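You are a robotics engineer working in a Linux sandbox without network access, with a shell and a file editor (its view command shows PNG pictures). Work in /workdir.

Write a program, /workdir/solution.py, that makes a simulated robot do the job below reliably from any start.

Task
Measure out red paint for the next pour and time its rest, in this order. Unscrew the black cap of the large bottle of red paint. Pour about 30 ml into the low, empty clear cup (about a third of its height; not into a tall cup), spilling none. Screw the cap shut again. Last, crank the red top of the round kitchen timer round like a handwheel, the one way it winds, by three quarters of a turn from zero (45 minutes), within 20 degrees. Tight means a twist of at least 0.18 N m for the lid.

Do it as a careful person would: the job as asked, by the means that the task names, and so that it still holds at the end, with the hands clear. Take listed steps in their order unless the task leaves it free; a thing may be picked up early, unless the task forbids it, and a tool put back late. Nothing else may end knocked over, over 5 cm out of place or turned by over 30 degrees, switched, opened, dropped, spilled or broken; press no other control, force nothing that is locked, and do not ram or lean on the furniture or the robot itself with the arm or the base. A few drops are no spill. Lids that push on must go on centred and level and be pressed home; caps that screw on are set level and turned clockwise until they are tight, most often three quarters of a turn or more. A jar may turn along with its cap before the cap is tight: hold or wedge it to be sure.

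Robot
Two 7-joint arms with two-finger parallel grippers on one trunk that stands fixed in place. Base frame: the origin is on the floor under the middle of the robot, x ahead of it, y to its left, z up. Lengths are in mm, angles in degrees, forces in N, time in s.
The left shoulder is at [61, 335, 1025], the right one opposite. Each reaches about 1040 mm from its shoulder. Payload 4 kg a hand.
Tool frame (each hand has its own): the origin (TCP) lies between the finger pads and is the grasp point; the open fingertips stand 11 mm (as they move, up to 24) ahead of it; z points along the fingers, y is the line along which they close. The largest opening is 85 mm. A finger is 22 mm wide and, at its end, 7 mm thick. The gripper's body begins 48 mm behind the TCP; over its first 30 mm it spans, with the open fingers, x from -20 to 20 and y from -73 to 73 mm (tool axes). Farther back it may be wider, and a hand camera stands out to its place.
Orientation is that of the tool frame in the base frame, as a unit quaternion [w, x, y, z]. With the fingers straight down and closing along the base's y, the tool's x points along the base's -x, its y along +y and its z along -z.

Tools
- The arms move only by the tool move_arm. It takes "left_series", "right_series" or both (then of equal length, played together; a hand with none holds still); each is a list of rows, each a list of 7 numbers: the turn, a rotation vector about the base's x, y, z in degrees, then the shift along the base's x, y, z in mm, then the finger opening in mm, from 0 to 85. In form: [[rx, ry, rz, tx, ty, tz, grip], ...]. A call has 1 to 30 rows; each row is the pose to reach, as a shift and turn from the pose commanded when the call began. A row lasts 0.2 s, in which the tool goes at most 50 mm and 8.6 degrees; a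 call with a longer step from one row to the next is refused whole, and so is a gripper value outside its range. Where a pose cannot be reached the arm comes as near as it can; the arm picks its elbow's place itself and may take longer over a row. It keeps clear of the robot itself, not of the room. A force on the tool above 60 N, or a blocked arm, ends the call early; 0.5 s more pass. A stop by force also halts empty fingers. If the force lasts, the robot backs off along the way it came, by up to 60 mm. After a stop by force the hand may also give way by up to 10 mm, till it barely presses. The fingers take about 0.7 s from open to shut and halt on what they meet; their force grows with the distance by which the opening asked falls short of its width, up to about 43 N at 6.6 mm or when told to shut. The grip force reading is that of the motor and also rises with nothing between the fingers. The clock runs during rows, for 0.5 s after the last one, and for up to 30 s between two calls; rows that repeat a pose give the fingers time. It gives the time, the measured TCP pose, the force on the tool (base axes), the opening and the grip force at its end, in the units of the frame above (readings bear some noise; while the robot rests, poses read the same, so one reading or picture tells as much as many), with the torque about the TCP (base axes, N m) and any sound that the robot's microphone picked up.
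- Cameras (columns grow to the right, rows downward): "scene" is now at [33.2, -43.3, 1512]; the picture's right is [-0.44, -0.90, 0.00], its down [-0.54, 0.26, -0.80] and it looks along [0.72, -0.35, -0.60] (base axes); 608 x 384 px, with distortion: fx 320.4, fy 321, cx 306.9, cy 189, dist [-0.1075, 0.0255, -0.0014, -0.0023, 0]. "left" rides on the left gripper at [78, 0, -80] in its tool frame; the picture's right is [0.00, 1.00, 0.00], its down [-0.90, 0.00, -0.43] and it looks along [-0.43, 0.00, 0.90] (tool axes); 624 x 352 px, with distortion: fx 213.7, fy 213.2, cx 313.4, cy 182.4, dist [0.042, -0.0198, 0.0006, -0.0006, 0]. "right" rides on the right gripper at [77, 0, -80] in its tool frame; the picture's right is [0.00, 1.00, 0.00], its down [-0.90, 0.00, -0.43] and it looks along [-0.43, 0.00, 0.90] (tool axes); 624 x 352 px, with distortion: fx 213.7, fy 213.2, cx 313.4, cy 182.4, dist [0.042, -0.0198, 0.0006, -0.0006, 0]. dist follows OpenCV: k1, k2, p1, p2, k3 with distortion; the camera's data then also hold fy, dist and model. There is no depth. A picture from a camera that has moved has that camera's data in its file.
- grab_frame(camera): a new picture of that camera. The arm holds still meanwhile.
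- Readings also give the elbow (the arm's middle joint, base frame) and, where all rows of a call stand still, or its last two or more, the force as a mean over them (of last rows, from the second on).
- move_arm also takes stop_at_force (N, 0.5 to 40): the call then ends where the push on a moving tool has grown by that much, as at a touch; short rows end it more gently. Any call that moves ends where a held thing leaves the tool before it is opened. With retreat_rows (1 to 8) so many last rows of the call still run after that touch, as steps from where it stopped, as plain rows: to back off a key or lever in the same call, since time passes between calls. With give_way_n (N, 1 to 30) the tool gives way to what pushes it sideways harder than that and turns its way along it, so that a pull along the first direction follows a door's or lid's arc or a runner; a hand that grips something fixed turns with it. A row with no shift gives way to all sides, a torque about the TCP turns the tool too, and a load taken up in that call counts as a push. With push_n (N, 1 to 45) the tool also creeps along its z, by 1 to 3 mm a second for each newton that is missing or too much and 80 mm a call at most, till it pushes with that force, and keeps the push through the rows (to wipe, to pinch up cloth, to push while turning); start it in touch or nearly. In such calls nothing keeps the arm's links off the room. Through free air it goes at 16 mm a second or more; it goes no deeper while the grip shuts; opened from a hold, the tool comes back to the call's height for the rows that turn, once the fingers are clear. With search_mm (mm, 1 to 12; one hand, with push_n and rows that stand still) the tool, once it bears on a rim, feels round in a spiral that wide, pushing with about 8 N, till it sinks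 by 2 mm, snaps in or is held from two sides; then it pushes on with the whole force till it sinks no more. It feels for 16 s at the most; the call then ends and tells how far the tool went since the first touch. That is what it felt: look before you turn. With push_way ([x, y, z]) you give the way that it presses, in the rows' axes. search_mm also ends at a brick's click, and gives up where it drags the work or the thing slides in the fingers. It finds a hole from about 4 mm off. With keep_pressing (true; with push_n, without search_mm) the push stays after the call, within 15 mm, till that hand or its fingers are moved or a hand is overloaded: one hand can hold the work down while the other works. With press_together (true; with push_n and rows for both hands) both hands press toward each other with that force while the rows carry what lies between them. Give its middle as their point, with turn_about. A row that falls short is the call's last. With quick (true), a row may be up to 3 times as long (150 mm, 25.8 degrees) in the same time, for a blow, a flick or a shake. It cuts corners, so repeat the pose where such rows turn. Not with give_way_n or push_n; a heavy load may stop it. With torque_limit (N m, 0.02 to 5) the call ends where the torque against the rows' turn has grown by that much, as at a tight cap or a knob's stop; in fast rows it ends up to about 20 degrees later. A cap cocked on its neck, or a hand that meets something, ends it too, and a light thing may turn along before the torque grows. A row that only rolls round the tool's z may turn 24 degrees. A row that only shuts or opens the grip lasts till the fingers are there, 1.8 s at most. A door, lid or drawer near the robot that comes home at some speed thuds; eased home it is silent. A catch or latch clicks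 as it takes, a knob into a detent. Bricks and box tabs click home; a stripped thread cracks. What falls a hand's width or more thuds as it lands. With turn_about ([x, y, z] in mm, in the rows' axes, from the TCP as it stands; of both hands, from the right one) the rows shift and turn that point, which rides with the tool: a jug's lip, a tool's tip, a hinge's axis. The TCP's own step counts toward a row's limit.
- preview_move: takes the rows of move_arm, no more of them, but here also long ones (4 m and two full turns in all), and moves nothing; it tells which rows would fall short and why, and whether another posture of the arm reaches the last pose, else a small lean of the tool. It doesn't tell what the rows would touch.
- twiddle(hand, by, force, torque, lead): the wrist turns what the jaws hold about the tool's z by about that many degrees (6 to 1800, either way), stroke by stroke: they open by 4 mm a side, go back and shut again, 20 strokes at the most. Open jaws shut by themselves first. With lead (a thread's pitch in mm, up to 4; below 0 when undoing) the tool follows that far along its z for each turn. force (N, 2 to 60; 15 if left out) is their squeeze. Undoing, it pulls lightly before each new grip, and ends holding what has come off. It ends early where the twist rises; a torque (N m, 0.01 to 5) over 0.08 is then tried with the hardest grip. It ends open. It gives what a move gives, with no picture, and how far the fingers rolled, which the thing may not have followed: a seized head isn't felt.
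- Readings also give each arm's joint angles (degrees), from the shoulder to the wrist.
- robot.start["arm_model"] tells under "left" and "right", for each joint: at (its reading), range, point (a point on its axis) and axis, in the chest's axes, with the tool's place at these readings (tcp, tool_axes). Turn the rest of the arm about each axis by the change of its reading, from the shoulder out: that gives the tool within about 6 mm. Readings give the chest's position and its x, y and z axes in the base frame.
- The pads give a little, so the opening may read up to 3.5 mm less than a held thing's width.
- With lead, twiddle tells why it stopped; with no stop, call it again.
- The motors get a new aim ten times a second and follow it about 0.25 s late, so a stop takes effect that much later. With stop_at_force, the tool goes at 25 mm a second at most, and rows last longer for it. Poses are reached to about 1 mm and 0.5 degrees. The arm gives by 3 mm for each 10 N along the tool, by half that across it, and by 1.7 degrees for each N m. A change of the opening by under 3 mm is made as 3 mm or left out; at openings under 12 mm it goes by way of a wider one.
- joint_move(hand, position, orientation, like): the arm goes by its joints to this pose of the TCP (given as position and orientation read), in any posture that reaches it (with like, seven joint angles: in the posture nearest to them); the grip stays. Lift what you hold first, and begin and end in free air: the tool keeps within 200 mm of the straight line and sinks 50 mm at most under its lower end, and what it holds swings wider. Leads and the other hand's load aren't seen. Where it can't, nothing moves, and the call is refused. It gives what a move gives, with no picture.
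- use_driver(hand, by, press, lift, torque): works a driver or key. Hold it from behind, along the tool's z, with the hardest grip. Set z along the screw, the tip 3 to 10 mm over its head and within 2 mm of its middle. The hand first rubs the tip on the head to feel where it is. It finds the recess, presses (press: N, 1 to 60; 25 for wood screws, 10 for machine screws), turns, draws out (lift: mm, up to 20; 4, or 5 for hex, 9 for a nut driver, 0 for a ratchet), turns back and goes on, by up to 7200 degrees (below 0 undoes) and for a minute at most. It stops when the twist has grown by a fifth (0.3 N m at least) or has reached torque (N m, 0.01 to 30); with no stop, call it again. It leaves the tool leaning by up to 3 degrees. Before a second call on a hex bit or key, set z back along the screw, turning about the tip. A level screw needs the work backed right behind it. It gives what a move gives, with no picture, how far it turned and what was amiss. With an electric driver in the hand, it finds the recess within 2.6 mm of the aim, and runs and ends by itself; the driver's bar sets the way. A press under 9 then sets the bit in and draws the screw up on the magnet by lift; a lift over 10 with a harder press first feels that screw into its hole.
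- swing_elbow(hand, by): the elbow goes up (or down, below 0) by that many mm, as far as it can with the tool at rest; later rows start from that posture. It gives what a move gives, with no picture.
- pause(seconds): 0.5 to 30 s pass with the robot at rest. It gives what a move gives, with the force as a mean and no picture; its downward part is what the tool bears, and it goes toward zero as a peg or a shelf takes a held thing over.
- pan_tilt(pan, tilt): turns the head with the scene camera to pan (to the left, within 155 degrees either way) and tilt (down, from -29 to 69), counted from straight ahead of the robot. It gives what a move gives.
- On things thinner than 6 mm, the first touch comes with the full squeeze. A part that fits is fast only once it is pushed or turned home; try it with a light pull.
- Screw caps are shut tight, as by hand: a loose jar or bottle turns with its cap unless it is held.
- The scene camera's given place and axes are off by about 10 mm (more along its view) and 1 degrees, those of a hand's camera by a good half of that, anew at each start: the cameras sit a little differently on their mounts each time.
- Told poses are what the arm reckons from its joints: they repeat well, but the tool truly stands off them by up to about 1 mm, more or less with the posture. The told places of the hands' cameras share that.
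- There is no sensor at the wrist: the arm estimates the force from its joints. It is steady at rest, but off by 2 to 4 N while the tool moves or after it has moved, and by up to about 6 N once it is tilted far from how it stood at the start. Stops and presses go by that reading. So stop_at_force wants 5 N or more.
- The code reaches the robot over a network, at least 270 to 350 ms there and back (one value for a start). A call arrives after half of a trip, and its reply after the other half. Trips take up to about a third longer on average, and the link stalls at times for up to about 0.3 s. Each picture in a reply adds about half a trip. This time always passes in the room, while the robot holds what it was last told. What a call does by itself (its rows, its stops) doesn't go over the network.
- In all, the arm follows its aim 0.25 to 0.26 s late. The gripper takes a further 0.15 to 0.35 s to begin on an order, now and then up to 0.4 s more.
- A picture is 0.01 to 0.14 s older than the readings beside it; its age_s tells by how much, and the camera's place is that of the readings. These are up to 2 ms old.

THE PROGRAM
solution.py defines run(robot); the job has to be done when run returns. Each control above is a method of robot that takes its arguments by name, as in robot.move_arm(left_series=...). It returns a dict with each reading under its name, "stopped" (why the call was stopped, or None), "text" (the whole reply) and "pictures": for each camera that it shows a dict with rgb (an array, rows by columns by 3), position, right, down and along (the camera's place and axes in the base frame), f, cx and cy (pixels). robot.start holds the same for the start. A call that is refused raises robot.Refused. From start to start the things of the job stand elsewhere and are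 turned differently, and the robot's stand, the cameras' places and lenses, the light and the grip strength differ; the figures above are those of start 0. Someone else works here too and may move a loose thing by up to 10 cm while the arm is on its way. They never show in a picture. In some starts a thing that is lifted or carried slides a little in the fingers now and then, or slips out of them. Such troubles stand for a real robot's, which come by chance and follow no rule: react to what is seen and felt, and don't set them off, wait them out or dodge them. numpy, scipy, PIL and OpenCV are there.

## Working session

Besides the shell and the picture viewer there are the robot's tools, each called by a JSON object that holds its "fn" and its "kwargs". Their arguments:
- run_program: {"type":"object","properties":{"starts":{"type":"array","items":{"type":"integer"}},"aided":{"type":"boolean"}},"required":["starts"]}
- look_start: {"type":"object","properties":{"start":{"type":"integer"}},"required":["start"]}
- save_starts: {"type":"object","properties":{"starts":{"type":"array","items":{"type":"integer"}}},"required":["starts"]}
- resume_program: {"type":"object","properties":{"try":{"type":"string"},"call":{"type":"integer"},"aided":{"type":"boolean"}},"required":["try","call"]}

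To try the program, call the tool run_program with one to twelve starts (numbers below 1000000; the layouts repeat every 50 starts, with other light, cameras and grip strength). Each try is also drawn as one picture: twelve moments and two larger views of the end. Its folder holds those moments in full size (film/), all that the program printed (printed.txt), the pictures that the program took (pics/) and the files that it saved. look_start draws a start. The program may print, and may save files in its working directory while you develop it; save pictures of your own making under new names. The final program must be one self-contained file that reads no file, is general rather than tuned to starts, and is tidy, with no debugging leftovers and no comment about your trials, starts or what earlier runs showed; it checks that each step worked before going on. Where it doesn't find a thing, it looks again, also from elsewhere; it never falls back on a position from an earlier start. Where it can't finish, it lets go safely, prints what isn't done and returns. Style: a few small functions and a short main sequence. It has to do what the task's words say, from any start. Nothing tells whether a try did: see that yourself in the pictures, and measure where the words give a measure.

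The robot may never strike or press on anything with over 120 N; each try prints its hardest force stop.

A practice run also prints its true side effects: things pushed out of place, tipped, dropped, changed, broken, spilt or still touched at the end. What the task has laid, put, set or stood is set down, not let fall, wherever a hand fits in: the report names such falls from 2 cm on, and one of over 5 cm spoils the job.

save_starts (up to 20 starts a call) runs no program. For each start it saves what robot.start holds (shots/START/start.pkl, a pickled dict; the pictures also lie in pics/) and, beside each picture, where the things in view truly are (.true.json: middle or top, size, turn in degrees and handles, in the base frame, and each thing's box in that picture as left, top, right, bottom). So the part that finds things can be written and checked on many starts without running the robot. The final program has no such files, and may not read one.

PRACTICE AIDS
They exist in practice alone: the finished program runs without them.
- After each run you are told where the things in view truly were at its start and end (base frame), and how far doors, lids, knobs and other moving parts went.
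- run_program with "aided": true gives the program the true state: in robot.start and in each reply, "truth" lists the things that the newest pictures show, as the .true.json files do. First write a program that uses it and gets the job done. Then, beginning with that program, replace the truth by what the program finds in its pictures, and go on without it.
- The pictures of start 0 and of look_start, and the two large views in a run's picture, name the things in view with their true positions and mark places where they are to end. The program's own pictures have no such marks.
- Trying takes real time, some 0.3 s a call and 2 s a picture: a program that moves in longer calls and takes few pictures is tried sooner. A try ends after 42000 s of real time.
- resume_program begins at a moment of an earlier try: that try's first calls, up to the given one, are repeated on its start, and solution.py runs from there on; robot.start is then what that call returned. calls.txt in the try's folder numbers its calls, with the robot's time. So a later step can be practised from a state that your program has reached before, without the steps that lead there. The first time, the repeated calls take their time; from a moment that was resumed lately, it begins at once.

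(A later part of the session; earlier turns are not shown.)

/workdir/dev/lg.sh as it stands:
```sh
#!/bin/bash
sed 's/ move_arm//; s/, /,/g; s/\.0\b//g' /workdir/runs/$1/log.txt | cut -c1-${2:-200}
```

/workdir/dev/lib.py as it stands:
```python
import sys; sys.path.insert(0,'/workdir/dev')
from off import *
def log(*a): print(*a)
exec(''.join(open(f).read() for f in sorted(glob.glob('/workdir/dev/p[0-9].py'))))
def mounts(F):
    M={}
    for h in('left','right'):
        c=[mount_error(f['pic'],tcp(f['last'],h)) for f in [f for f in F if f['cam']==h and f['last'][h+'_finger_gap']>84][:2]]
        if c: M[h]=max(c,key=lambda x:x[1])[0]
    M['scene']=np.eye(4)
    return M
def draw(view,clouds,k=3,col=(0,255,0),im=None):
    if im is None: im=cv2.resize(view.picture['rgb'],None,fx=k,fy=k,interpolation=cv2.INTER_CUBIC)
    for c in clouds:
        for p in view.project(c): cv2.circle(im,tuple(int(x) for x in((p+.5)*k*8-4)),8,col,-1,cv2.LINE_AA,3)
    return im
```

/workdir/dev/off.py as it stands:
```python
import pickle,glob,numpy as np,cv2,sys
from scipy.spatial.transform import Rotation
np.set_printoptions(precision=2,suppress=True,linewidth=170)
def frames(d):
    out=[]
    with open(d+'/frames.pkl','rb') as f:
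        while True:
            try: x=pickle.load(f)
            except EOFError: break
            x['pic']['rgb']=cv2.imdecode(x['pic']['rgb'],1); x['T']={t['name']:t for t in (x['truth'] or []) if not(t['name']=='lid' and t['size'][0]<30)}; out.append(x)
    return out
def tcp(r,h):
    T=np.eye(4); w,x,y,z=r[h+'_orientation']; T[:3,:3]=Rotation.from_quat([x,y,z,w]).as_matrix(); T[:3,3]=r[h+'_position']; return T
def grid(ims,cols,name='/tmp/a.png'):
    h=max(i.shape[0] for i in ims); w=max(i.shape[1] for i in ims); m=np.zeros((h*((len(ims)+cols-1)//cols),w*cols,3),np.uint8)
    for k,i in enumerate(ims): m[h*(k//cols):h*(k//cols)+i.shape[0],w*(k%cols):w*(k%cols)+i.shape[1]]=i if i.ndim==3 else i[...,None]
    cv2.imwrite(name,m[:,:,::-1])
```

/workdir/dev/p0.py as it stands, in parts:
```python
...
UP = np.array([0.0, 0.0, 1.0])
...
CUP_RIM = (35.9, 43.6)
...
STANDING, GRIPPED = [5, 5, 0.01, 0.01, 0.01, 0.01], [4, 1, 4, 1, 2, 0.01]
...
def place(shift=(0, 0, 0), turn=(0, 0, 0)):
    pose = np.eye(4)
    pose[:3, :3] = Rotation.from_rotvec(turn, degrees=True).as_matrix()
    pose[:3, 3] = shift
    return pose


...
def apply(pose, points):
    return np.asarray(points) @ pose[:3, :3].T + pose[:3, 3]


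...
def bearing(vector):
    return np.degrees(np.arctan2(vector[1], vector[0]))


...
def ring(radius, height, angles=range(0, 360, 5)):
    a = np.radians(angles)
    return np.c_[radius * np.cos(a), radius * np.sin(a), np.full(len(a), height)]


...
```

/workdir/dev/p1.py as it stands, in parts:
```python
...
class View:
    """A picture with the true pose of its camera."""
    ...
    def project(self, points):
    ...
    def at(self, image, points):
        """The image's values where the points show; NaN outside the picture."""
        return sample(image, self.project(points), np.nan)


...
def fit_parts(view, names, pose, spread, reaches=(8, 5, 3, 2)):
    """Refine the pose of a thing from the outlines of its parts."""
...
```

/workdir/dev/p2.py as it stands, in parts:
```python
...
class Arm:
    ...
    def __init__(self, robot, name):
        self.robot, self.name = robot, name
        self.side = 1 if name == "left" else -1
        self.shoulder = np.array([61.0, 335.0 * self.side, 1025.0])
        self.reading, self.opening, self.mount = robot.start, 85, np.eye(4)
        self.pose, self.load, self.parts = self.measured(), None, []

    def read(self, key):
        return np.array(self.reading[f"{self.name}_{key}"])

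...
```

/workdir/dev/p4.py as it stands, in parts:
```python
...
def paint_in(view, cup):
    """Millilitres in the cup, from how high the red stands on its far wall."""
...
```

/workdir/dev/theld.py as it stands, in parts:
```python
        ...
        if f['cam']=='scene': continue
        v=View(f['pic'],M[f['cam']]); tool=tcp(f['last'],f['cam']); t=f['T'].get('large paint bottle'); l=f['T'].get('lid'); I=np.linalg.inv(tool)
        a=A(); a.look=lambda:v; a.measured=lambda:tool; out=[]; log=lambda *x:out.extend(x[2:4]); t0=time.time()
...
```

```bash
cd /workdir && for s in 3 4 5; do dev/lg.sh 018_start$s 400 | sed 's/ T=\[[^]]*\]//; s/  */ /g' | awk '/wind_timer>crank /{c++; if(c%4==2){print $1,$5,$6,$7,$8; p=1; next}} p&&/truth/{print "    ",$0;p=0} /^scale|^wound/{printf "%s ",$0; if(/^wound/)print ""}' | cut -c1-150; echo; done
```

```text
scale 14.7 493 -99.5 15.1 wound 0 
#147 p=[770,-431,858.8] F=[-2.2,-4.3,37.4] gap=48.8 J=[38,65,56,92,8,4,-74]
     #147 truth dial [780,-439,828] y t 64.9; kitchen [780,-439,797] y-13 t0 
scale 8.7 343 -100 12 wound 66 
#155 p=[772.7,-430.9,860.5] F=[0.2,-3.5,38.8] gap=44.5 J=[40,68,59,91,-18,5,-49]
     #155 truth dial [781,-439,828] y t 130.3
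scale 1.4 791 -101 14.9 wound 133.3 
#163 p=[772.7,-432.1,859.6] F=[1.2,-4.1,42.8] gap=46.7 J=[41,70,62,92,-51,5,-19]
     #163 truth dial [781,-439,828] y t 193.3; kitchen [781,-439,797] y-15 t0 
scale -3.3 597 -102.6 11.4 wound 198 
#171 p=[773,-431,861.4] F=[-3.2,0.9,5] gap=41.9 J=[24,56,25,91,-90,-26,40]
     #171 truth dial [782,-439,828] y t 255.6; kitchen [782,-439,797] y-16 t0 
scale -2.1 483 -103.8 11.5 wound 256.8 
#179 p=[769.5,-441.8,860] F=[-6.2,-1.2,36.9] gap=44.8 J=[-43,58,-39,99,13,-19,31]
     #179 truth dial [783,-440,828] y t 269.9
scale -13.4 579 -105.1 8.7 wound 268.1 

scale 8.8 754 -171.2 46.3 wound -0 
#145 p=[841.3,-205.1,862.5] F=[-5.4,2.4,-0.4] gap=40.5 J=[49,70,54,75,5,14,-69]
     #145 truth dial [853,-211,828] y t 69.1; kitchen [853,-211,797] y-80 t0 
scale 3.2 890 -170.6 50.9 wound 66.3 
#153 p=[843.3,-206,862] F=[-4.9,2.2,-0.5] gap=41.7 J=[51,73,62,75,-26,13,-44]
     #153 truth dial [855,-211,828] y t 129.6; kitchen [855,-211,797] y-83 t0 
scale 1.5 331 -174.1 40.9 wound 124.4 
#161 p=[846.7,-206.1,862.5] F=[-4.4,2.8,1] gap=40.8 J=[53,79,73,75,-55,19,-23]
     #161 truth dial [860,-211,828] y t 195.7; kitchen [860,-211,797] y-83 t0 
scale -6.5 547 -173.9 39.9 wound 192.6 
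#169 p=[853.5,-206.8,861.4] F=[-2.5,3.1,-1.5] gap=43.5 J=[36,63,26,72,-108,-25,62]
     #169 truth dial [865,-212,828] y t 247.5; kitchen [865,-212,797] y-89 t0 
scale -5.4 763 -180.1 37.8 wound 245.3 
#177 p=[854.3,-213.7,863.2] F=[-3.1,2,0.1] gap=40 J=[34,66,55,88,-135,45,104]
     #177 truth dial [866,-211,828] y t 276.1; kitchen [866,-211,797] y-89 t0 
scale 23.6 637 -181 35.4 wound 275.4 

scale -4.8 633 -187.7 31.6 wound -2.9 
#154 p=[791,-253.3,860.3] F=[0.1,-0.4,37.6] gap=46 J=[52,67,57,88,-5,6,-61]
     #154 truth dial [802,-259,828] y t 67.7; kitchen [802,-258,797] y-97 t0 
scale -15.9 482 -188.1 27.3 wound 67.9 
#162 p=[790.4,-253.2,860.2] F=[-3.1,-0.4,41.7] gap=43.5 J=[53,69,61,88,-31,7,-38]
     #162 truth dial [802,-258,828] y t 131.5; kitchen [802,-258,797] y-99 t0 
scale -19.3 120 -189.9 21.5 wound 129.4 
#170 p=[790.5,-242.4,859.9] F=[-4.4,8,36.7] gap=46 J=[56,74,69,88,-69,13,-5]
     #170 truth dial [804,-247,828] y t 184.9; kitchen [804,-247,797] y-107 t0 
scale -20.1 249 -199.8 20.3 wound 180.4 
#178 p=[792.7,-250.5,860.8] F=[-1.9,-0.6,0.5] gap=43.2 J=[24,55,3,86,-84,-40,45]
     #178 truth dial [805,-256,828] y t 250.2; kitchen [805,-256,797] y-109 t0 
scale 28.2 348 -200.7 20.9 wound 251.1 
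#186 p=[794.1,-261.3,859.7] F=[-3.7,-1.9,34.8] gap=45.5 J=[-25,58,-39,98,-5,-23,43]
     #186 truth dial [806,-257,828] y t 270.8; kitchen [806,-257,797] y-110 t0 
scale 7.9 772 -199.5 22.8 wound 272.6 
```

```bash
cd /workdir && cat > dev/tcup.py <<'E'
exec(open('dev/lib.py').read())
ims=[]
for d in sys.argv[1:]:
    F=frames(d); M=mounts(F)
    P=[f for f in F if 'dose' in f['who'] and 'in_hand' not in f['who']]
    if not P: continue
    f=P[-1]; v=View(f['pic'],M[f['cam']]); c=fit_parts(View(P[0]['pic'],M[f['cam']]),['rim'],place([*f['T']['clean paint cup']['centre'][:2],780]),STANDING,(4,3,2))[0][:3,3]
    print(d,round(paint_in(v,c),1))
    im=draw(v,[c+ring(27.6,15.5,range(0,360,15)),c+ring(*CUP_RIM,range(0,360,15))],6); p=(v.project(c+25*UP)*6).astype(int)
    ims.append(im[p[1]-200:p[1]+170,p[0]-210:p[0]+210])
grid(ims,4 if len(ims)>6 else 3)
E
python3 dev/tcup.py runs/018*; python3 - <<'E'
exec(open('/workdir/dev/lib.py').read())
for d in sorted(glob.glob('runs/018*'))+['runs/014_start1']:
    F=frames(d); M=mounts(F); o=[]
    for f in F:
        if f['who'] in('unscrew>in_hand>look','screw_on>in_hand>look') or '014' in d and f['n'] in (33,124):
            t,l=f['T']['large paint bottle'],f['T'].get('lid')
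            if not l or abs(l['centre'][2]-921)>5: continue
            v=View(f['pic'],M[f['cam']]); P,s=fit_parts(v,['shoulder','cap'],place([*t['centre'][:2],780]),GRIPPED)
            A,s1=fit_parts(v,['shoulder'],P,[1,1,3,.01,.01,.01]); B,s2=fit_parts(v,['cap'],P,[1,1,3,.01,.01,.01],(20,10,5,3,2))
            o.append((l['centre'][2],round(s1,2),round(s2,2),(B-A)[:3,3].round(2).tolist(),round(B[2,3],1)))
    print(d,str(o).replace('np.float64',''))
E
```

```text
runs/018_start2 31.5
runs/018_start3 31.5
runs/018_start4 29.6
runs/018_start5 33.5
runs/018_start6 27.2
runs/018_start7 34.9
runs/018_start2 [(921.0, (0.81), (0.53), [-0.07, -0.1, -5.93], (774.2)), (923.0, (0.8), (0.51), [-0.29, -0.3, -3.39], (776.9))]
runs/018_start3 [(921.0, (0.72), (0.55), [0.03, 0.01, -6.57], (773.7)), (921.0, (0.67), (0.49), [0.07, 0.01, -6.77], (773.2))]
runs/018_start4 [(921.0, (0.78), (0.65), [-0.01, 0.02, -3.83], (776.3)), (921.0, (0.73), (0.57), [-0.0, 0.04, -4.41], (775.7))]
runs/018_start5 [(921.0, (0.9), (0.78), [-0.12, 0.04, -0.18], (780.9)), (921.0, (0.81), (0.79), [-0.09, 0.04, -0.13], (780.8))]
runs/018_start6 [(921.0, (0.92), (0.58), [-0.05, 0.05, -4.92], (775.7)), (921.0, (0.86), (0.62), [-0.04, 0.06, -5.12], (775.6))]
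runs/018_start7 [(921.0, (0.84), (0.58), [-0.06, -0.0, -4.26], (776.0))]
runs/014_start1 [(921.0, (0.82), (0.89), [0.1, -0.06, -0.16], (780.0)), (921.0, (0.84), (0.94), [0.1, -0.06, -0.19], (780.1))]
```

View /tmp/a.png

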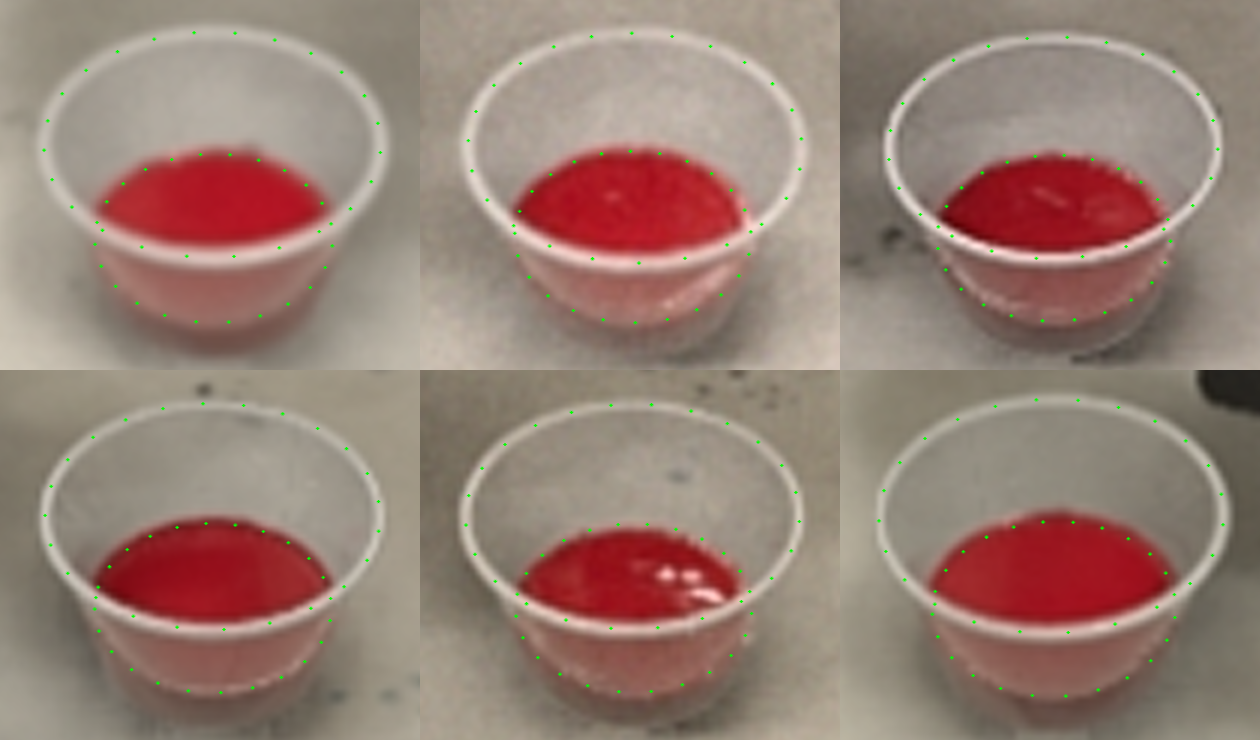

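```bash
cd /workdir && python3 - <<'E'
exec(open('/workdir/dev/lib.py').read())
def cap_gap(view, bottle):
    heights = np.arange(-2, 22, 0.1)
    near = bearing(apply(np.linalg.inv(bottle), view.eye)) + np.arange(-44, 45, 3)
    wall = view.at(view.redness+view.grey, apply(bottle, [ring(17.9, 130.4 + z, near) for z in heights]))
    return heights[gaussian_filter1d(np.nan_to_num(wall).reshape(len(wall), 3, -1).mean(2), 4, 0, 1).argmin(0)]
for d in sorted(glob.glob('runs/018*'))+['runs/014_start1']:
    F=frames(d); M=mounts(F); o=[]
    for f in F:
        if f['who'].startswith(('unscrew','screw_on')) or '014' in d and f['n'] in (33,124):
            t,l=f['T']['large paint bottle'],f['T'].get('lid')
            if not l or abs(l['centre'][2]-921)>22 or abs(f['last'][f['cam']+'_finger_gap']-49)>2: continue
            v=View(f['pic'],M[f['cam']]); P,s=fit_parts(v,['shoulder'],place([*t['centre'][:2],780]),[3,3,3,.01,.01,.01])
            o.append((l['centre'][2],cap_gap(v,P).round(1).tolist()))
    print(d,str(o).replace('np.float64',''))
E
```

```text
runs/018_start2 [(921.0, [0.2, 0.1, 0.2]), (931.0, [10.1, 10.2, 2.7]), (923.0, [1.5, 1.6, 1.5])]
runs/018_start3 [(921.0, [0.2, 0.0, 0.1]), (924.0, [0.1, 3.1, 3.1]), (921.0, [0.2, 0.0, 0.1])]
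runs/018_start4 [(921.0, [0.2, 0.0, 0.0]), (924.0, [-0.4, 2.8, 2.8]), (921.0, [0.2, 0.0, 0.0])]
runs/018_start5 [(921.0, [0.2, 0.0, 0.1]), (924.0, [0.6, 0.2, 3.1]), (921.0, [0.3, 0.1, 0.2])]
runs/018_start6 [(921.0, [0.1, -0.1, 0.0]), (938.0, [0.6, 13.0, 16.4]), (921.0, [0.2, 0.0, 0.1])]
runs/018_start7 [(921.0, [0.1, -0.1, -0.1])]
runs/014_start1 [(921.0, [0.1, 0.0, 0.1]), (939.0, [0.7, 17.4, 17.3]), (921.0, [0.1, -0.1, 0.0])]
```

```bash
cd /workdir/dev && wc -l p*.py rec.py lib.py && cat p0.py p1.py
```

```text
  118 p0.py
  170 p1.py
   89 p2.py
  107 p3.py
  124 p4.py
  170 p5.py
   33 rec.py
   16 lib.py
  827 total
"""Measure out red paint, cap the bottle again and set the kitchen timer.

One hand holds the bottle from the side and pours; the other turns the cap and watches the level in the cup.
Poses are 4 x 4 matrices in the base frame, lengths are in mm and angles in degrees.
"""
import cv2
import numpy as np
from scipy.ndimage import gaussian_filter1d, map_coordinates, median_filter
from scipy.optimize import least_squares
from scipy.spatial.transform import Rotation

PAINT_ML = 30.0
TIMER_TURN = 270.0
CAP_TORQUE = 0.35

UP = np.array([0.0, 0.0, 1.0])
TABLE = 780.0
CELL = 2.5
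GRID = np.stack(np.mgrid[540:1060:CELL, -700:700:CELL, TABLE:TABLE + 1], -1)[:, :, 0]
FREE_DEPTH = 300
ALOFT = TABLE + 240
WRIST = 310
GRIP_HEIGHT, GRIP_PITCH, STANDOFF = 72, 7, 75
POUR_HEIGHT = 98
DIAL_HEIGHT, DIAL_GAP, DIAL_PUSH, STROKE = 62, 46, 35, 70
FINGER_CORNER = np.array([-11, 0, 21.3])

# Round things as (radius, height over their foot).
FOOT = [(23.0, 0), (25.0, 4), (25.0, 30)]
SHOULDER = [(25.0, 92.3), (25.0, 112), (24.8, 114), (24.1, 116), (22.8, 118), (21.3, 120)]
NECK = [(14.95, 126), (14.95, 148)]
CAP = [(17.9, 130.4), (18.17, 131.5), (18.17, 149), (17.7, 150.6), (16.9, 151.2)]
DOME = [(30.5, 50.2), (29.9, 54.3), (27.6, 58.2)]
CUP_RIM = (35.9, 43.6)
CUP_INSIDE = [(24.3, 1.3), (34.2, 44)]
BULK = {"bottle": (26, 152), "cup": (37, 45), "timer": (32, 62)}
# How far a fit may shift and turn a thing that stands on the table, and one between the pads.
STANDING, GRIPPED = [5, 5, 0.01, 0.01, 0.01, 0.01], [4, 1, 4, 1, 2, 0.01]

# Outline of an open finger as its camera sees it: x, y, z in the tool frame, outward direction in the picture.
FINGER = np.array([
    (10.01, -43.28, 9.03, -90), (4.45, -42.49, 11.13, -11), (-5.22, -42.52, 11.14, -11),
    (-10.96, -42.60, 2.67, 25), (-10.99, -42.60, -11.71, 25), (-10.99, -42.59, -17.75, 25),
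    (-11.04, -42.60, -23.14, 25), (10.85, -49.08, 3.16, -135), (6.79, -55.97, -3.99, -142),
    (6.77, -55.99, -13.44, -142), (6.71, -56.03, -21.38, -142), (11.91, -54.11, -29.54, -123),
    (11.74, -56.15, -32.83, -123), (6.96, -62.92, -31.51, -104), (7.00, -66.30, -32.79, -104),
    (12.06, -68.81, -34.30, -90), (11.94, -71.63, -35.78, -121), (11.91, -73.44, -38.09, -121),
    (11.90, -73.55, -42.26, -135), (11.99, -73.13, -44.92, -135), (12.15, -72.65, -47.44, -135),
    (12.06, -72.47, -49.62, -135), (10.54, -13.53, -48.36, -90), (10.08, -8.74, -48.11, -90),
])
# Balls (x, y, z, radius) that cover hand, wrist and camera; the last three cover a held bottle.
HAND = np.array([
    (0, 44, 3, 14), (0, -44, 3, 14), (0, 56, -30, 19), (0, -56, -30, 19), (0, 48, -62, 23), (0, -48, -62, 23),
    (0, 0, -70, 25), (0, 0, -115, 39), (0, 0, -170, 46), (0, 0, -240, 48), (0, 0, -310, 55), (85, 0, -95, 23),
    (60, 28, -155, 20), (60, -28, -155, 20), (-55, 0, 7, 30), (-15, 0, 2, 26), (25, 0, -3, 26),
])


class Trouble(Exception):
    """A step did not work."""


# ---------------------------------------------------------------- geometry

def place(shift=(0, 0, 0), turn=(0, 0, 0)):
    pose = np.eye(4)
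    pose[:3, :3] = Rotation.from_rotvec(turn, degrees=True).as_matrix()
    pose[:3, 3] = shift
    return pose


def aim(point, heading, pitch):
    """Tool pose with the fingers along the heading, pitched down, and the camera on top."""
    return place(point, heading * UP) @ place(turn=(0, 90 + pitch, 0)) @ place(turn=180 * UP)


def apply(pose, points):
    return np.asarray(points) @ pose[:3, :3].T + pose[:3, 3]


def raised(pose, height):
    return place(height * UP) @ pose


def backed(pose, distance):
    return pose @ place(-distance * UP)


def change(start, end):
    """Shift and turn from one pose to another, in the base's axes."""
    return end[:3, 3] - start[:3, 3], Rotation.from_matrix(end[:3, :3] @ start[:3, :3].T).as_rotvec(degrees=True)


def between(start, end, step, turn_step):
    """Poses along the straight way to the end, at most a step apart."""
    shift, turn = change(start, end)
    count = int(max(np.linalg.norm(shift) / step, np.linalg.norm(turn) / turn_step)) + 1
    origin = start[:3, 3]
    return [place(origin + t * shift, t * turn) @ place(-origin) @ start for t in np.linspace(0, 1, count + 1)[1:]]


def bearing(vector):
    return np.degrees(np.arctan2(vector[1], vector[0]))


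def apart(a, b):
    return np.hypot(a[..., 0] - b[..., 0], a[..., 1] - b[..., 1])


def ring(radius, height, angles=range(0, 360, 5)):
    a = np.radians(angles)
    return np.c_[radius * np.cos(a), radius * np.sin(a), np.full(len(a), height)]


def solid(profile):
    return np.vstack([ring(*point) for point in profile])


# ---------------------------------------------------------------- pictures

class View:
    """A picture with the true pose of its camera."""

    def __init__(self, picture, mount_error):
        told = place(picture["position"])
        told[:3, :3] = np.column_stack([picture["right"], picture["down"], picture["along"]])
        self.picture, self.pose = picture, told @ mount_error
        self.eye = self.pose[:3, 3]
        r, g, b = cv2.split(cv2.GaussianBlur(picture["rgb"].astype(np.float32), (0, 0), 0.6))
        self.grey = (r + g + b) / 3
        self.darkness = -self.grey
        self.redness = r - 2 * g
        self.red = np.clip(((r - np.maximum(g, b)) / (r + 15) - 0.3) / 0.2, 0, 1)
        self.vivid = np.clip((np.ptp([r, g, b], 0) / (np.max([r, g, b], 0) + 15) - 0.35) / 0.15, 0, 1)

    def project(self, points):
        p = self.picture
        x, y, z = np.moveaxis(apply(np.linalg.inv(self.pose), points), -1, 0)
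        z = np.maximum(z, np.hypot(x, y) / 1.9)
        x, y = x / z, y / z
        k1, k2, p1, p2, k3 = p["dist"]
        r = x * x + y * y
        gain = 1 + r * (k1 + r * (k2 + r * k3)) + 2 * (p1 * y + p2 * x)
        return np.stack([p["f"] * (x * gain + p2 * r) + p["cx"], p["fy"] * (y * gain + p1 * r) + p["cy"]], -1)

    def at(self, image, points):
        """The image's values where the points show; NaN outside the picture."""
        return sample(image, self.project(points), np.nan)


def sample(image, pixels, outside=0.0):
    return map_coordinates(image, [pixels[..., 1], pixels[..., 0]], order=1, cval=outside)


def find_edges(image, pixels, normals, reach, least, order=1):
    """The strongest fall (order 1) or bright line (order 2) along each normal, and whether there is one."""
    line = pixels[:, None] + np.arange(-reach - 2, reach + 2.01, 0.125)[:, None] * normals[:, None]
    along = (normals[:, ::-1] * [1, -1])[:, None]
    profile = np.mean([sample(image, line + k * along, np.nan) for k in (-1, 0, 1)], 0)
    strength = -gaussian_filter1d(profile, 5 * order, order=order, truncate=6)[:, 16:-16] * 8 ** order
    best = strength.argmax(1)
    found = (strength.max(1) > least) & (best > 0) & (best < strength.shape[1] - 1)
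    return line[np.arange(len(line)), best + 16], found


def fit_outlines(outlines, guess, spread, reaches):
    """Fit the values of a model to the picture's edges; gives them and the share of the outlines that agrees.

    For given values, outlines lists: their pixels as a function of the values, their normals, the image in which
    they show, and how they show there.
    """
    values = guess = np.array(guess, float)
    for reach in reaches:
        matches = [(pixels_at, normals, *find_edges(image, pixels_at(values), normals, reach, *kind))
                   for pixels_at, normals, image, kind in outlines(values)]

        def misses(v):
            return np.concatenate([((at(v) - edges) * normals).sum(1)[found] for at, normals, edges, found in matches])

        values = least_squares(lambda v: np.r_[misses(v) / (0.15 * reach), (v - guess) / spread], values,
                               loss="soft_l1", x_scale=spread, max_nfev=12).x
    return values, (abs(misses(values)) < 1).sum() / (sum(len(match[1]) for match in matches) + 1)


# Convex parts: their points, where (y, z) their outline shows, in which image, and how (least strength, order).
PARTS = {
    "foot": (solid(FOOT), lambda y, z: z < 25, "redness", (6, 1)),
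    "shoulder": (solid(SHOULDER), lambda y, z: z < 119, "redness", (6, 1)),
    "neck": (solid(NECK), lambda y, z: abs(z - 138) < 9, "redness", (6, 1)),
    "cap": (solid(CAP), lambda y, z: z > 133, "darkness", (6, 1)),
    "held cap": (solid(CAP), lambda y, z: abs(y) < 14, "darkness", (6, 1)),
    "dome": (solid(DOME), lambda y, z: z > 0, "redness", (6, 1)),
    "rim": (ring(*CUP_RIM), lambda y, z: z > 0, "grey", (0.5, 2)),
}


def fit_parts(view, names, pose, spread, reaches=(8, 5, 3, 2)):
    """Refine the pose of a thing from the outlines of its parts."""
    def pixels(values, points):
        return view.project(apply(pose @ place(values[:3], values[3:]), points))

    def outline(values, cloud, shows, image, kind):
        flat = pixels(values, cloud)
        hull = cv2.convexHull(flat.astype(np.float32), returnPoints=False)[:, 0]
        loop = np.c_[cloud, flat][np.r_[hull, hull[0]]]
        length = np.r_[0, np.cumsum(apart(loop[1:, 3:], loop[:-1, 3:]))]
        even = np.stack([np.interp(np.arange(120) * length[-1] / 120, length, c) for c in loop.T], 1)
        tangent = np.roll(even[:, 3:], -1, 0) - np.roll(even[:, 3:], 1, 0)
        normals = tangent[:, ::-1] * [1, -1] / (np.linalg.norm(tangent, axis=1)[:, None] + 1e-9)
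        keep = shows(even[:, 1], even[:, 2])
        return lambda v: pixels(v, even[keep, :3]), normals[keep], getattr(view, image), kind

    values, share = fit_outlines(lambda v: [outline(v, *PARTS[name]) for name in names], np.zeros(6), spread, reaches)
    return pose @ place(values[:3], values[3:]), share


def mount_error(picture, tool):
    """How the camera truly sits against its told pose, from the outline of the open fingers."""
    view = View(picture, np.eye(4))
    points = apply(np.linalg.inv(view.pose) @ tool, np.r_[FINGER[:, :3], FINGER[:, :3] * [1, -1, 1]])
    normals = ring(1, 0, np.r_[FINGER[:, 3], 180 - FINGER[:, 3]])[:, :2]
    view.pose = np.eye(4)
    shifts = np.mgrid[-18:19:1.5, -18:19:1.5, -24:25:2].reshape(3, -1).T
    pixels = view.project(points - shifts[:, None])
    light = np.log(cv2.GaussianBlur(view.grey, (0, 0), 1.5) + 10)
    contrast = sample(light, pixels + 2.5 * normals, np.nan) - sample(light, pixels - 2.5 * normals, np.nan)
    shift = shifts[np.nansum(np.clip(contrast, -0.4, 0.4), 1).argmax()]

    def pixels_at(v):
        return view.project(apply(np.linalg.inv(place(v[:3], v[3:6])), points)) + v[6] * normals

    values, share = fit_outlines(lambda _: [(pixels_at, normals, view.darkness, (5, 1))], [*shift, 0, 0, 0, 0],
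                                 [5, 5, 5, 0.5, 0.5, 0.5, 0.2], (5, 3, 2))
    return place(values[:3], values[3:6]), share


def facing(view, image, spots, probes):
    """Mean of the image at probes (toward the camera, sideways, up) round each spot."""
    toward = (view.eye - spots) * [1, 1, 0] / (apart(view.eye, spots)[..., None] + 1e-6)
    side = np.cross(UP, toward)
    return np.mean([view.at(image, spots + a * toward + b * side + c * UP) for a, b, c in probes], 0)


def bottle_score(view, spots):
    foot = facing(view, view.red, spots, np.r_[ring(25, 7, (-45, 0, 45)), ring(25, 20, (-45, 0, 45))])
    shoulder = facing(view, view.red, spots, np.r_[ring(25, 98, (-45, 0, 45)), ring(23, 116, (-55, 0, 55))])
    beside = facing(view, view.red, spots, np.r_[ring(34, 0, (-90, -40, 0, 40, 90)), ring(33, 105, (-90, 90))])
    return np.minimum(foot, shoulder) - beside


def timer_score(view, spots):
    top = facing(view, view.red, spots, np.r_[ring(24, 56, range(0, 360, 45)), [(0, 0, 60)]])
    return top - 1.5 * facing(view, view.red, spots, ring(38, 54, range(0, 360, 30)))


def cup_score(view, spots):
    """High where a thin bright ring stands at the height of the low cup's rim round nothing coloured."""
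    light = np.log(view.grey + 10)
    inner, rim, outer = (np.array([view.at(light, spots + p) for p in ring(r, CUP_RIM[1], range(0, 360, 15))])
                         for r in CUP_RIM[0] + np.array([-5, 0, 5]))
    line = np.clip((rim - (inner + outer) / 2) / 0.03, -1, 1) - np.clip(abs(inner - outer) / 0.3 - 0.5, 0, 1)
    inside = np.r_[ring(30, CUP_RIM[1], range(0, 360, 15)), ring(16, CUP_RIM[1], range(0, 360, 30))]
    return line.mean(0) - np.minimum(10 * facing(view, view.vivid, spots, inside), 0.5)


SCORES = {"bottle": bottle_score, "timer": timer_score, "cup": cup_score}


def search(name, views, spots):
    """The spot at which the views show the thing best, and how well."""
    scores = np.clip(np.nan_to_num([SCORES[name](view, spots) for view in views]), 0, 1)
    best = (scores ** 3).sum(0).argmax()
    return spots[best], scores[:, best].max()


def table_edge(views):
    """Slope and offset of the table's front edge, x = slope * y + offset."""
    y = np.arange(-450, 451, 15.0)
    slope, offset = (a.ravel() for a in np.mgrid[-0.25:0.25:0.005, 500:780:2.0])
    lines = np.stack(np.broadcast_arrays(slope[:, None] * y + offset[:, None], y, TABLE), -1)
    score = 0
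    for view in views:
        near, far = view.project(lines - [4, 0, 0]), view.project(lines + [4, 0, 0])
        for channel in cv2.split(np.log(view.picture["rgb"].astype(np.float32) + 10))[::2]:
            score += np.nansum(np.minimum(abs(sample(channel, far, np.nan) - sample(channel, near, np.nan)), 0.2), 1)
    return slope[score.argmax()], offset[score.argmax()]
```

```bash
cd /workdir/dev && cat p2.py p3.py
```

```text
# ---------------------------------------------------------------- arms

class Arm:
    """One arm with its gripper and camera.

    pose is the pose last commanded; load is the held thing's pose in the tool frame, and parts what shows of it.
    """

    def __init__(self, robot, name):
        self.robot, self.name = robot, name
        self.side = 1 if name == "left" else -1
        self.shoulder = np.array([61.0, 335.0 * self.side, 1025.0])
        self.reading, self.opening, self.mount = robot.start, 85, np.eye(4)
        self.pose, self.load, self.parts = self.measured(), None, []

    def read(self, key):
        return np.array(self.reading[f"{self.name}_{key}"])

    def measured(self):
        return place(self.read("position"), Rotation.from_quat(np.roll(self.read("orientation"), -1)).as_rotvec(degrees=True))

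    def move(self, *way, step=35, turn_step=7, **options):
        """Go through the poses in straight lines; gives why it stopped early, or None."""
        poses = [p for a, b in zip((self.pose, *way), way) for p in between(a, b, step, turn_step)]
        for first in range(0, len(poses), 30):
            part = poses[first:first + 30]
            rows = [np.r_[(*change(self.pose, p)[::-1], self.opening)].tolist() for p in part]
            self.reading = self.robot.move_arm(**{self.name + "_series": rows}, **options)
            self.pose = part[-1]
            shift, turn = np.linalg.norm(change(self.pose, self.measured()), axis=1)
            stopped = self.reading["stopped"] or ("it fell short" if shift > 8 or turn > 4 else None)
            if stopped or options:
                self.pose = self.measured()
            if stopped:
                return stopped
        return None

    def go(self, *way, **options):
        stopped = self.move(*way, **options)
        if stopped:
            raise Trouble(f"the {self.name} arm stopped: {stopped}")

    def grip(self, opening):
        self.opening = opening
        self.move(self.pose)
        return self.read("finger_gap")

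    def twiddle(self, **options):
        self.reading = self.robot.twiddle(hand=self.name, **options)
        self.pose = self.measured()
        return self.reading["stopped"] or ""

    def look(self):
        return View(self.robot.grab_frame(camera=self.name)["pictures"][self.name], self.mount)

    def wrist(self, pose):
        return apply(pose, -WRIST * UP) - self.shoulder

    def strain(self, *poses):
        """0 where the arm is at ease in all the poses, 1 where it is all but stretched or folded."""
        spans = np.linalg.norm([self.wrist(pose) for pose in poses], axis=1)
        return max((spans.max() - 660) / 62, (400 - spans.min()) / 115, 0)

    def aloft(self, pose):
        """The pose lifted over all that stands on the table, and drawn into easy reach."""
        pose = raised(pose, max(ALOFT - pose[2, 3], 0))
        wrist = self.wrist(pose)
        flat = np.sqrt(np.clip(wrist @ wrist, 330 ** 2, 690 ** 2) - wrist[2] ** 2)
        return place(wrist * [1, 1, 0] * (flat / np.hypot(*wrist[:2]) - 1)) @ pose

    def travel(self, pose):
        """Go up, swing over into an untwisted posture with the elbow high, and come down to the pose."""
        up, twist = self.aloft(self.pose), self.side * self.read("joint angles")[6]
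        self.go(up, *[up @ place(turn=-share * twist * UP) for share in (0.5, 1) if abs(twist) > 100])
        over = self.aloft(pose)
        like = [-self.side * bearing(self.wrist(over)), 45, 0, 90, 0, -120 * over[2, 2] - 70, 0]
        try:
            self.reading = self.robot.joint_move(
                hand=self.name, position=over[:3, 3].tolist(), like=np.array(like).tolist(),
                orientation=np.roll(Rotation.from_matrix(over[:3, :3]).as_quat(), 1).tolist())
            self.pose = self.measured() if self.reading["stopped"] else over
        except self.robot.Refused:
            self.go(over)
        self.go(pose)

    def park(self):
        self.travel(aim((520, 420 * self.side, ALOFT), 0, 42))


# ---------------------------------------------------------------- planning

class Bench:
    """What is known of the table: its front edge and where the things stand."""

    def __init__(self):
        self.edge, self.places = None, {}

    def depth(self, points):
        return points[..., 0] - np.polyval(self.edge, points[..., 1])

    def spots(self, name):
        """Where a thing may stand: on the front part of the table."""
        return GRID[abs(self.depth(GRID) - 190) < 190]

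    def crowding(self, poses, balls, but):
        """0 where the balls that ride with the tool keep well clear of the things, 1 where they all but touch."""
        centres = np.array([apply(pose, balls[:, :3]) for pose in poses])

        def gap(across, top):
            return (np.hypot(np.maximum(across, 0), np.maximum(centres[..., 2] - TABLE - top, 0)) - balls[:, 3]).min()

        gaps = [gap(apart(centres, spot) - BULK[name][0], BULK[name][1]) for name, spot in self.places.items() if name != but]
        return max(0, (25 - min(gaps)) / 20, (10 - gap(FREE_DEPTH - self.depth(centres), 60)) / 40)


def cheapest(options):
    """Of (loads, value) pairs, the value whose loads keep farthest under 1, with its cost."""
    return min(((np.sum(np.power(loads, 4)), value) for loads, value in options), key=lambda option: option[0])


def side_grip(spot, heading):
    return aim(spot + GRIP_HEIGHT * UP, heading, GRIP_PITCH)


def headings(arm, spot):
    """Headings from which the arm may come to a spot, each with how awkward it is."""
    straight = bearing(spot - arm.shoulder)
    return [(straight + off, (abs(off) + 40) / 140) for off in range(-60, 61, 10) if abs(straight + off) < 95]


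def plan_grip(bench, arm, spot):
    def option(heading, awkward):
        grip = side_grip(spot, heading)
        way = [backed(grip, d) for d in (0, STANDOFF / 2, STANDOFF)]
        return (awkward, arm.strain(*way), bench.crowding(way, HAND, "bottle")), grip

    return cheapest(option(*heading) for heading in headings(arm, spot))


def plan_work(bench, holder, turner):
    """The holder's grip at a free spot of the table over which the turner can stand upright."""
    def option(y, depth):
        spot = np.array([np.polyval(bench.edge, y) + depth, y, TABLE])
        strain = turner.strain(aim(spot + 180 * UP, 0, 90))
        cost, grip = plan_grip(bench, holder, spot) if strain < 1.2 else (99, None)
        return (strain, cost ** 0.25, 30 / depth, apart(spot, bench.places["cup"]) / 900), grip

    return cheapest(option(y * turner.side, depth) for y in range(-60, 460, 20) for depth in (38, 50, 70))


def poured(holder, grip, roll):
    return raised(grip, 0.7 * max(80 - roll, 0)) @ place(turn=holder.side * roll * UP)


def plan_pour(bench, holder):
    """The upright pose from which rolling the wrist brings the bottle's lip over the cup."""
    cup = bench.places["cup"]

    def option(heading, awkward):
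        grip = aim(cup + POUR_HEIGHT * UP, heading, GRIP_PITCH)
        mouth = apply(poured(holder, grip, 88) @ np.linalg.inv(side_grip(0, 0)), NECK[1][1] * UP)
        grip = place((cup - mouth) * [1, 1, 0]) @ grip
        way = [poured(holder, grip, roll) for roll in (0, 30, 60, 80, 100)]
        return (awkward, holder.strain(grip), bench.crowding(way, HAND, "bottle")), grip

    return cheapest(option(*heading) for heading in headings(holder, cup))


def plan_watch(bench, turner, pour_heading):
    """A pose from which the turner's camera sees into the cup from under the bottle's mouth."""
    def option(off):
        pose = aim(bench.places["cup"], pour_heading - turner.side * off, 30) @ place((12, 0, -222))
        return ((abs(off - 80) + 40) / 100, turner.strain(pose), bench.crowding([pose], HAND[:-3], "bottle")), pose

    return cheapest(option(off) for off in range(60, 131, 10))


def on_dial(timer, heading):
    """The pose in which the lower corners of the fingertips are just over the timer's top."""
    return aim(timer + DIAL_HEIGHT * UP, heading, 35) @ place(-FINGER_CORNER)


def before_dial(timer, heading):
    """The pose from which the camera reads the timer's scale."""
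    return backed(aim(timer + 75 * UP, heading, 15), 80)


def plan_strokes(bench, arm):
    """The heading at which the strokes on the timer begin."""
    timer = bench.places["timer"]

    def option(first, awkward):
        way = [before_dial(timer, first)] + [on_dial(timer, first - turn) for turn in np.linspace(0, STROKE, 5)]
        return (awkward, arm.strain(*way), bench.crowding(way, HAND[:-3], "timer")), first

    return cheapest(option(heading + STROKE / 2, awkward) for heading, awkward in headings(arm, timer))
```

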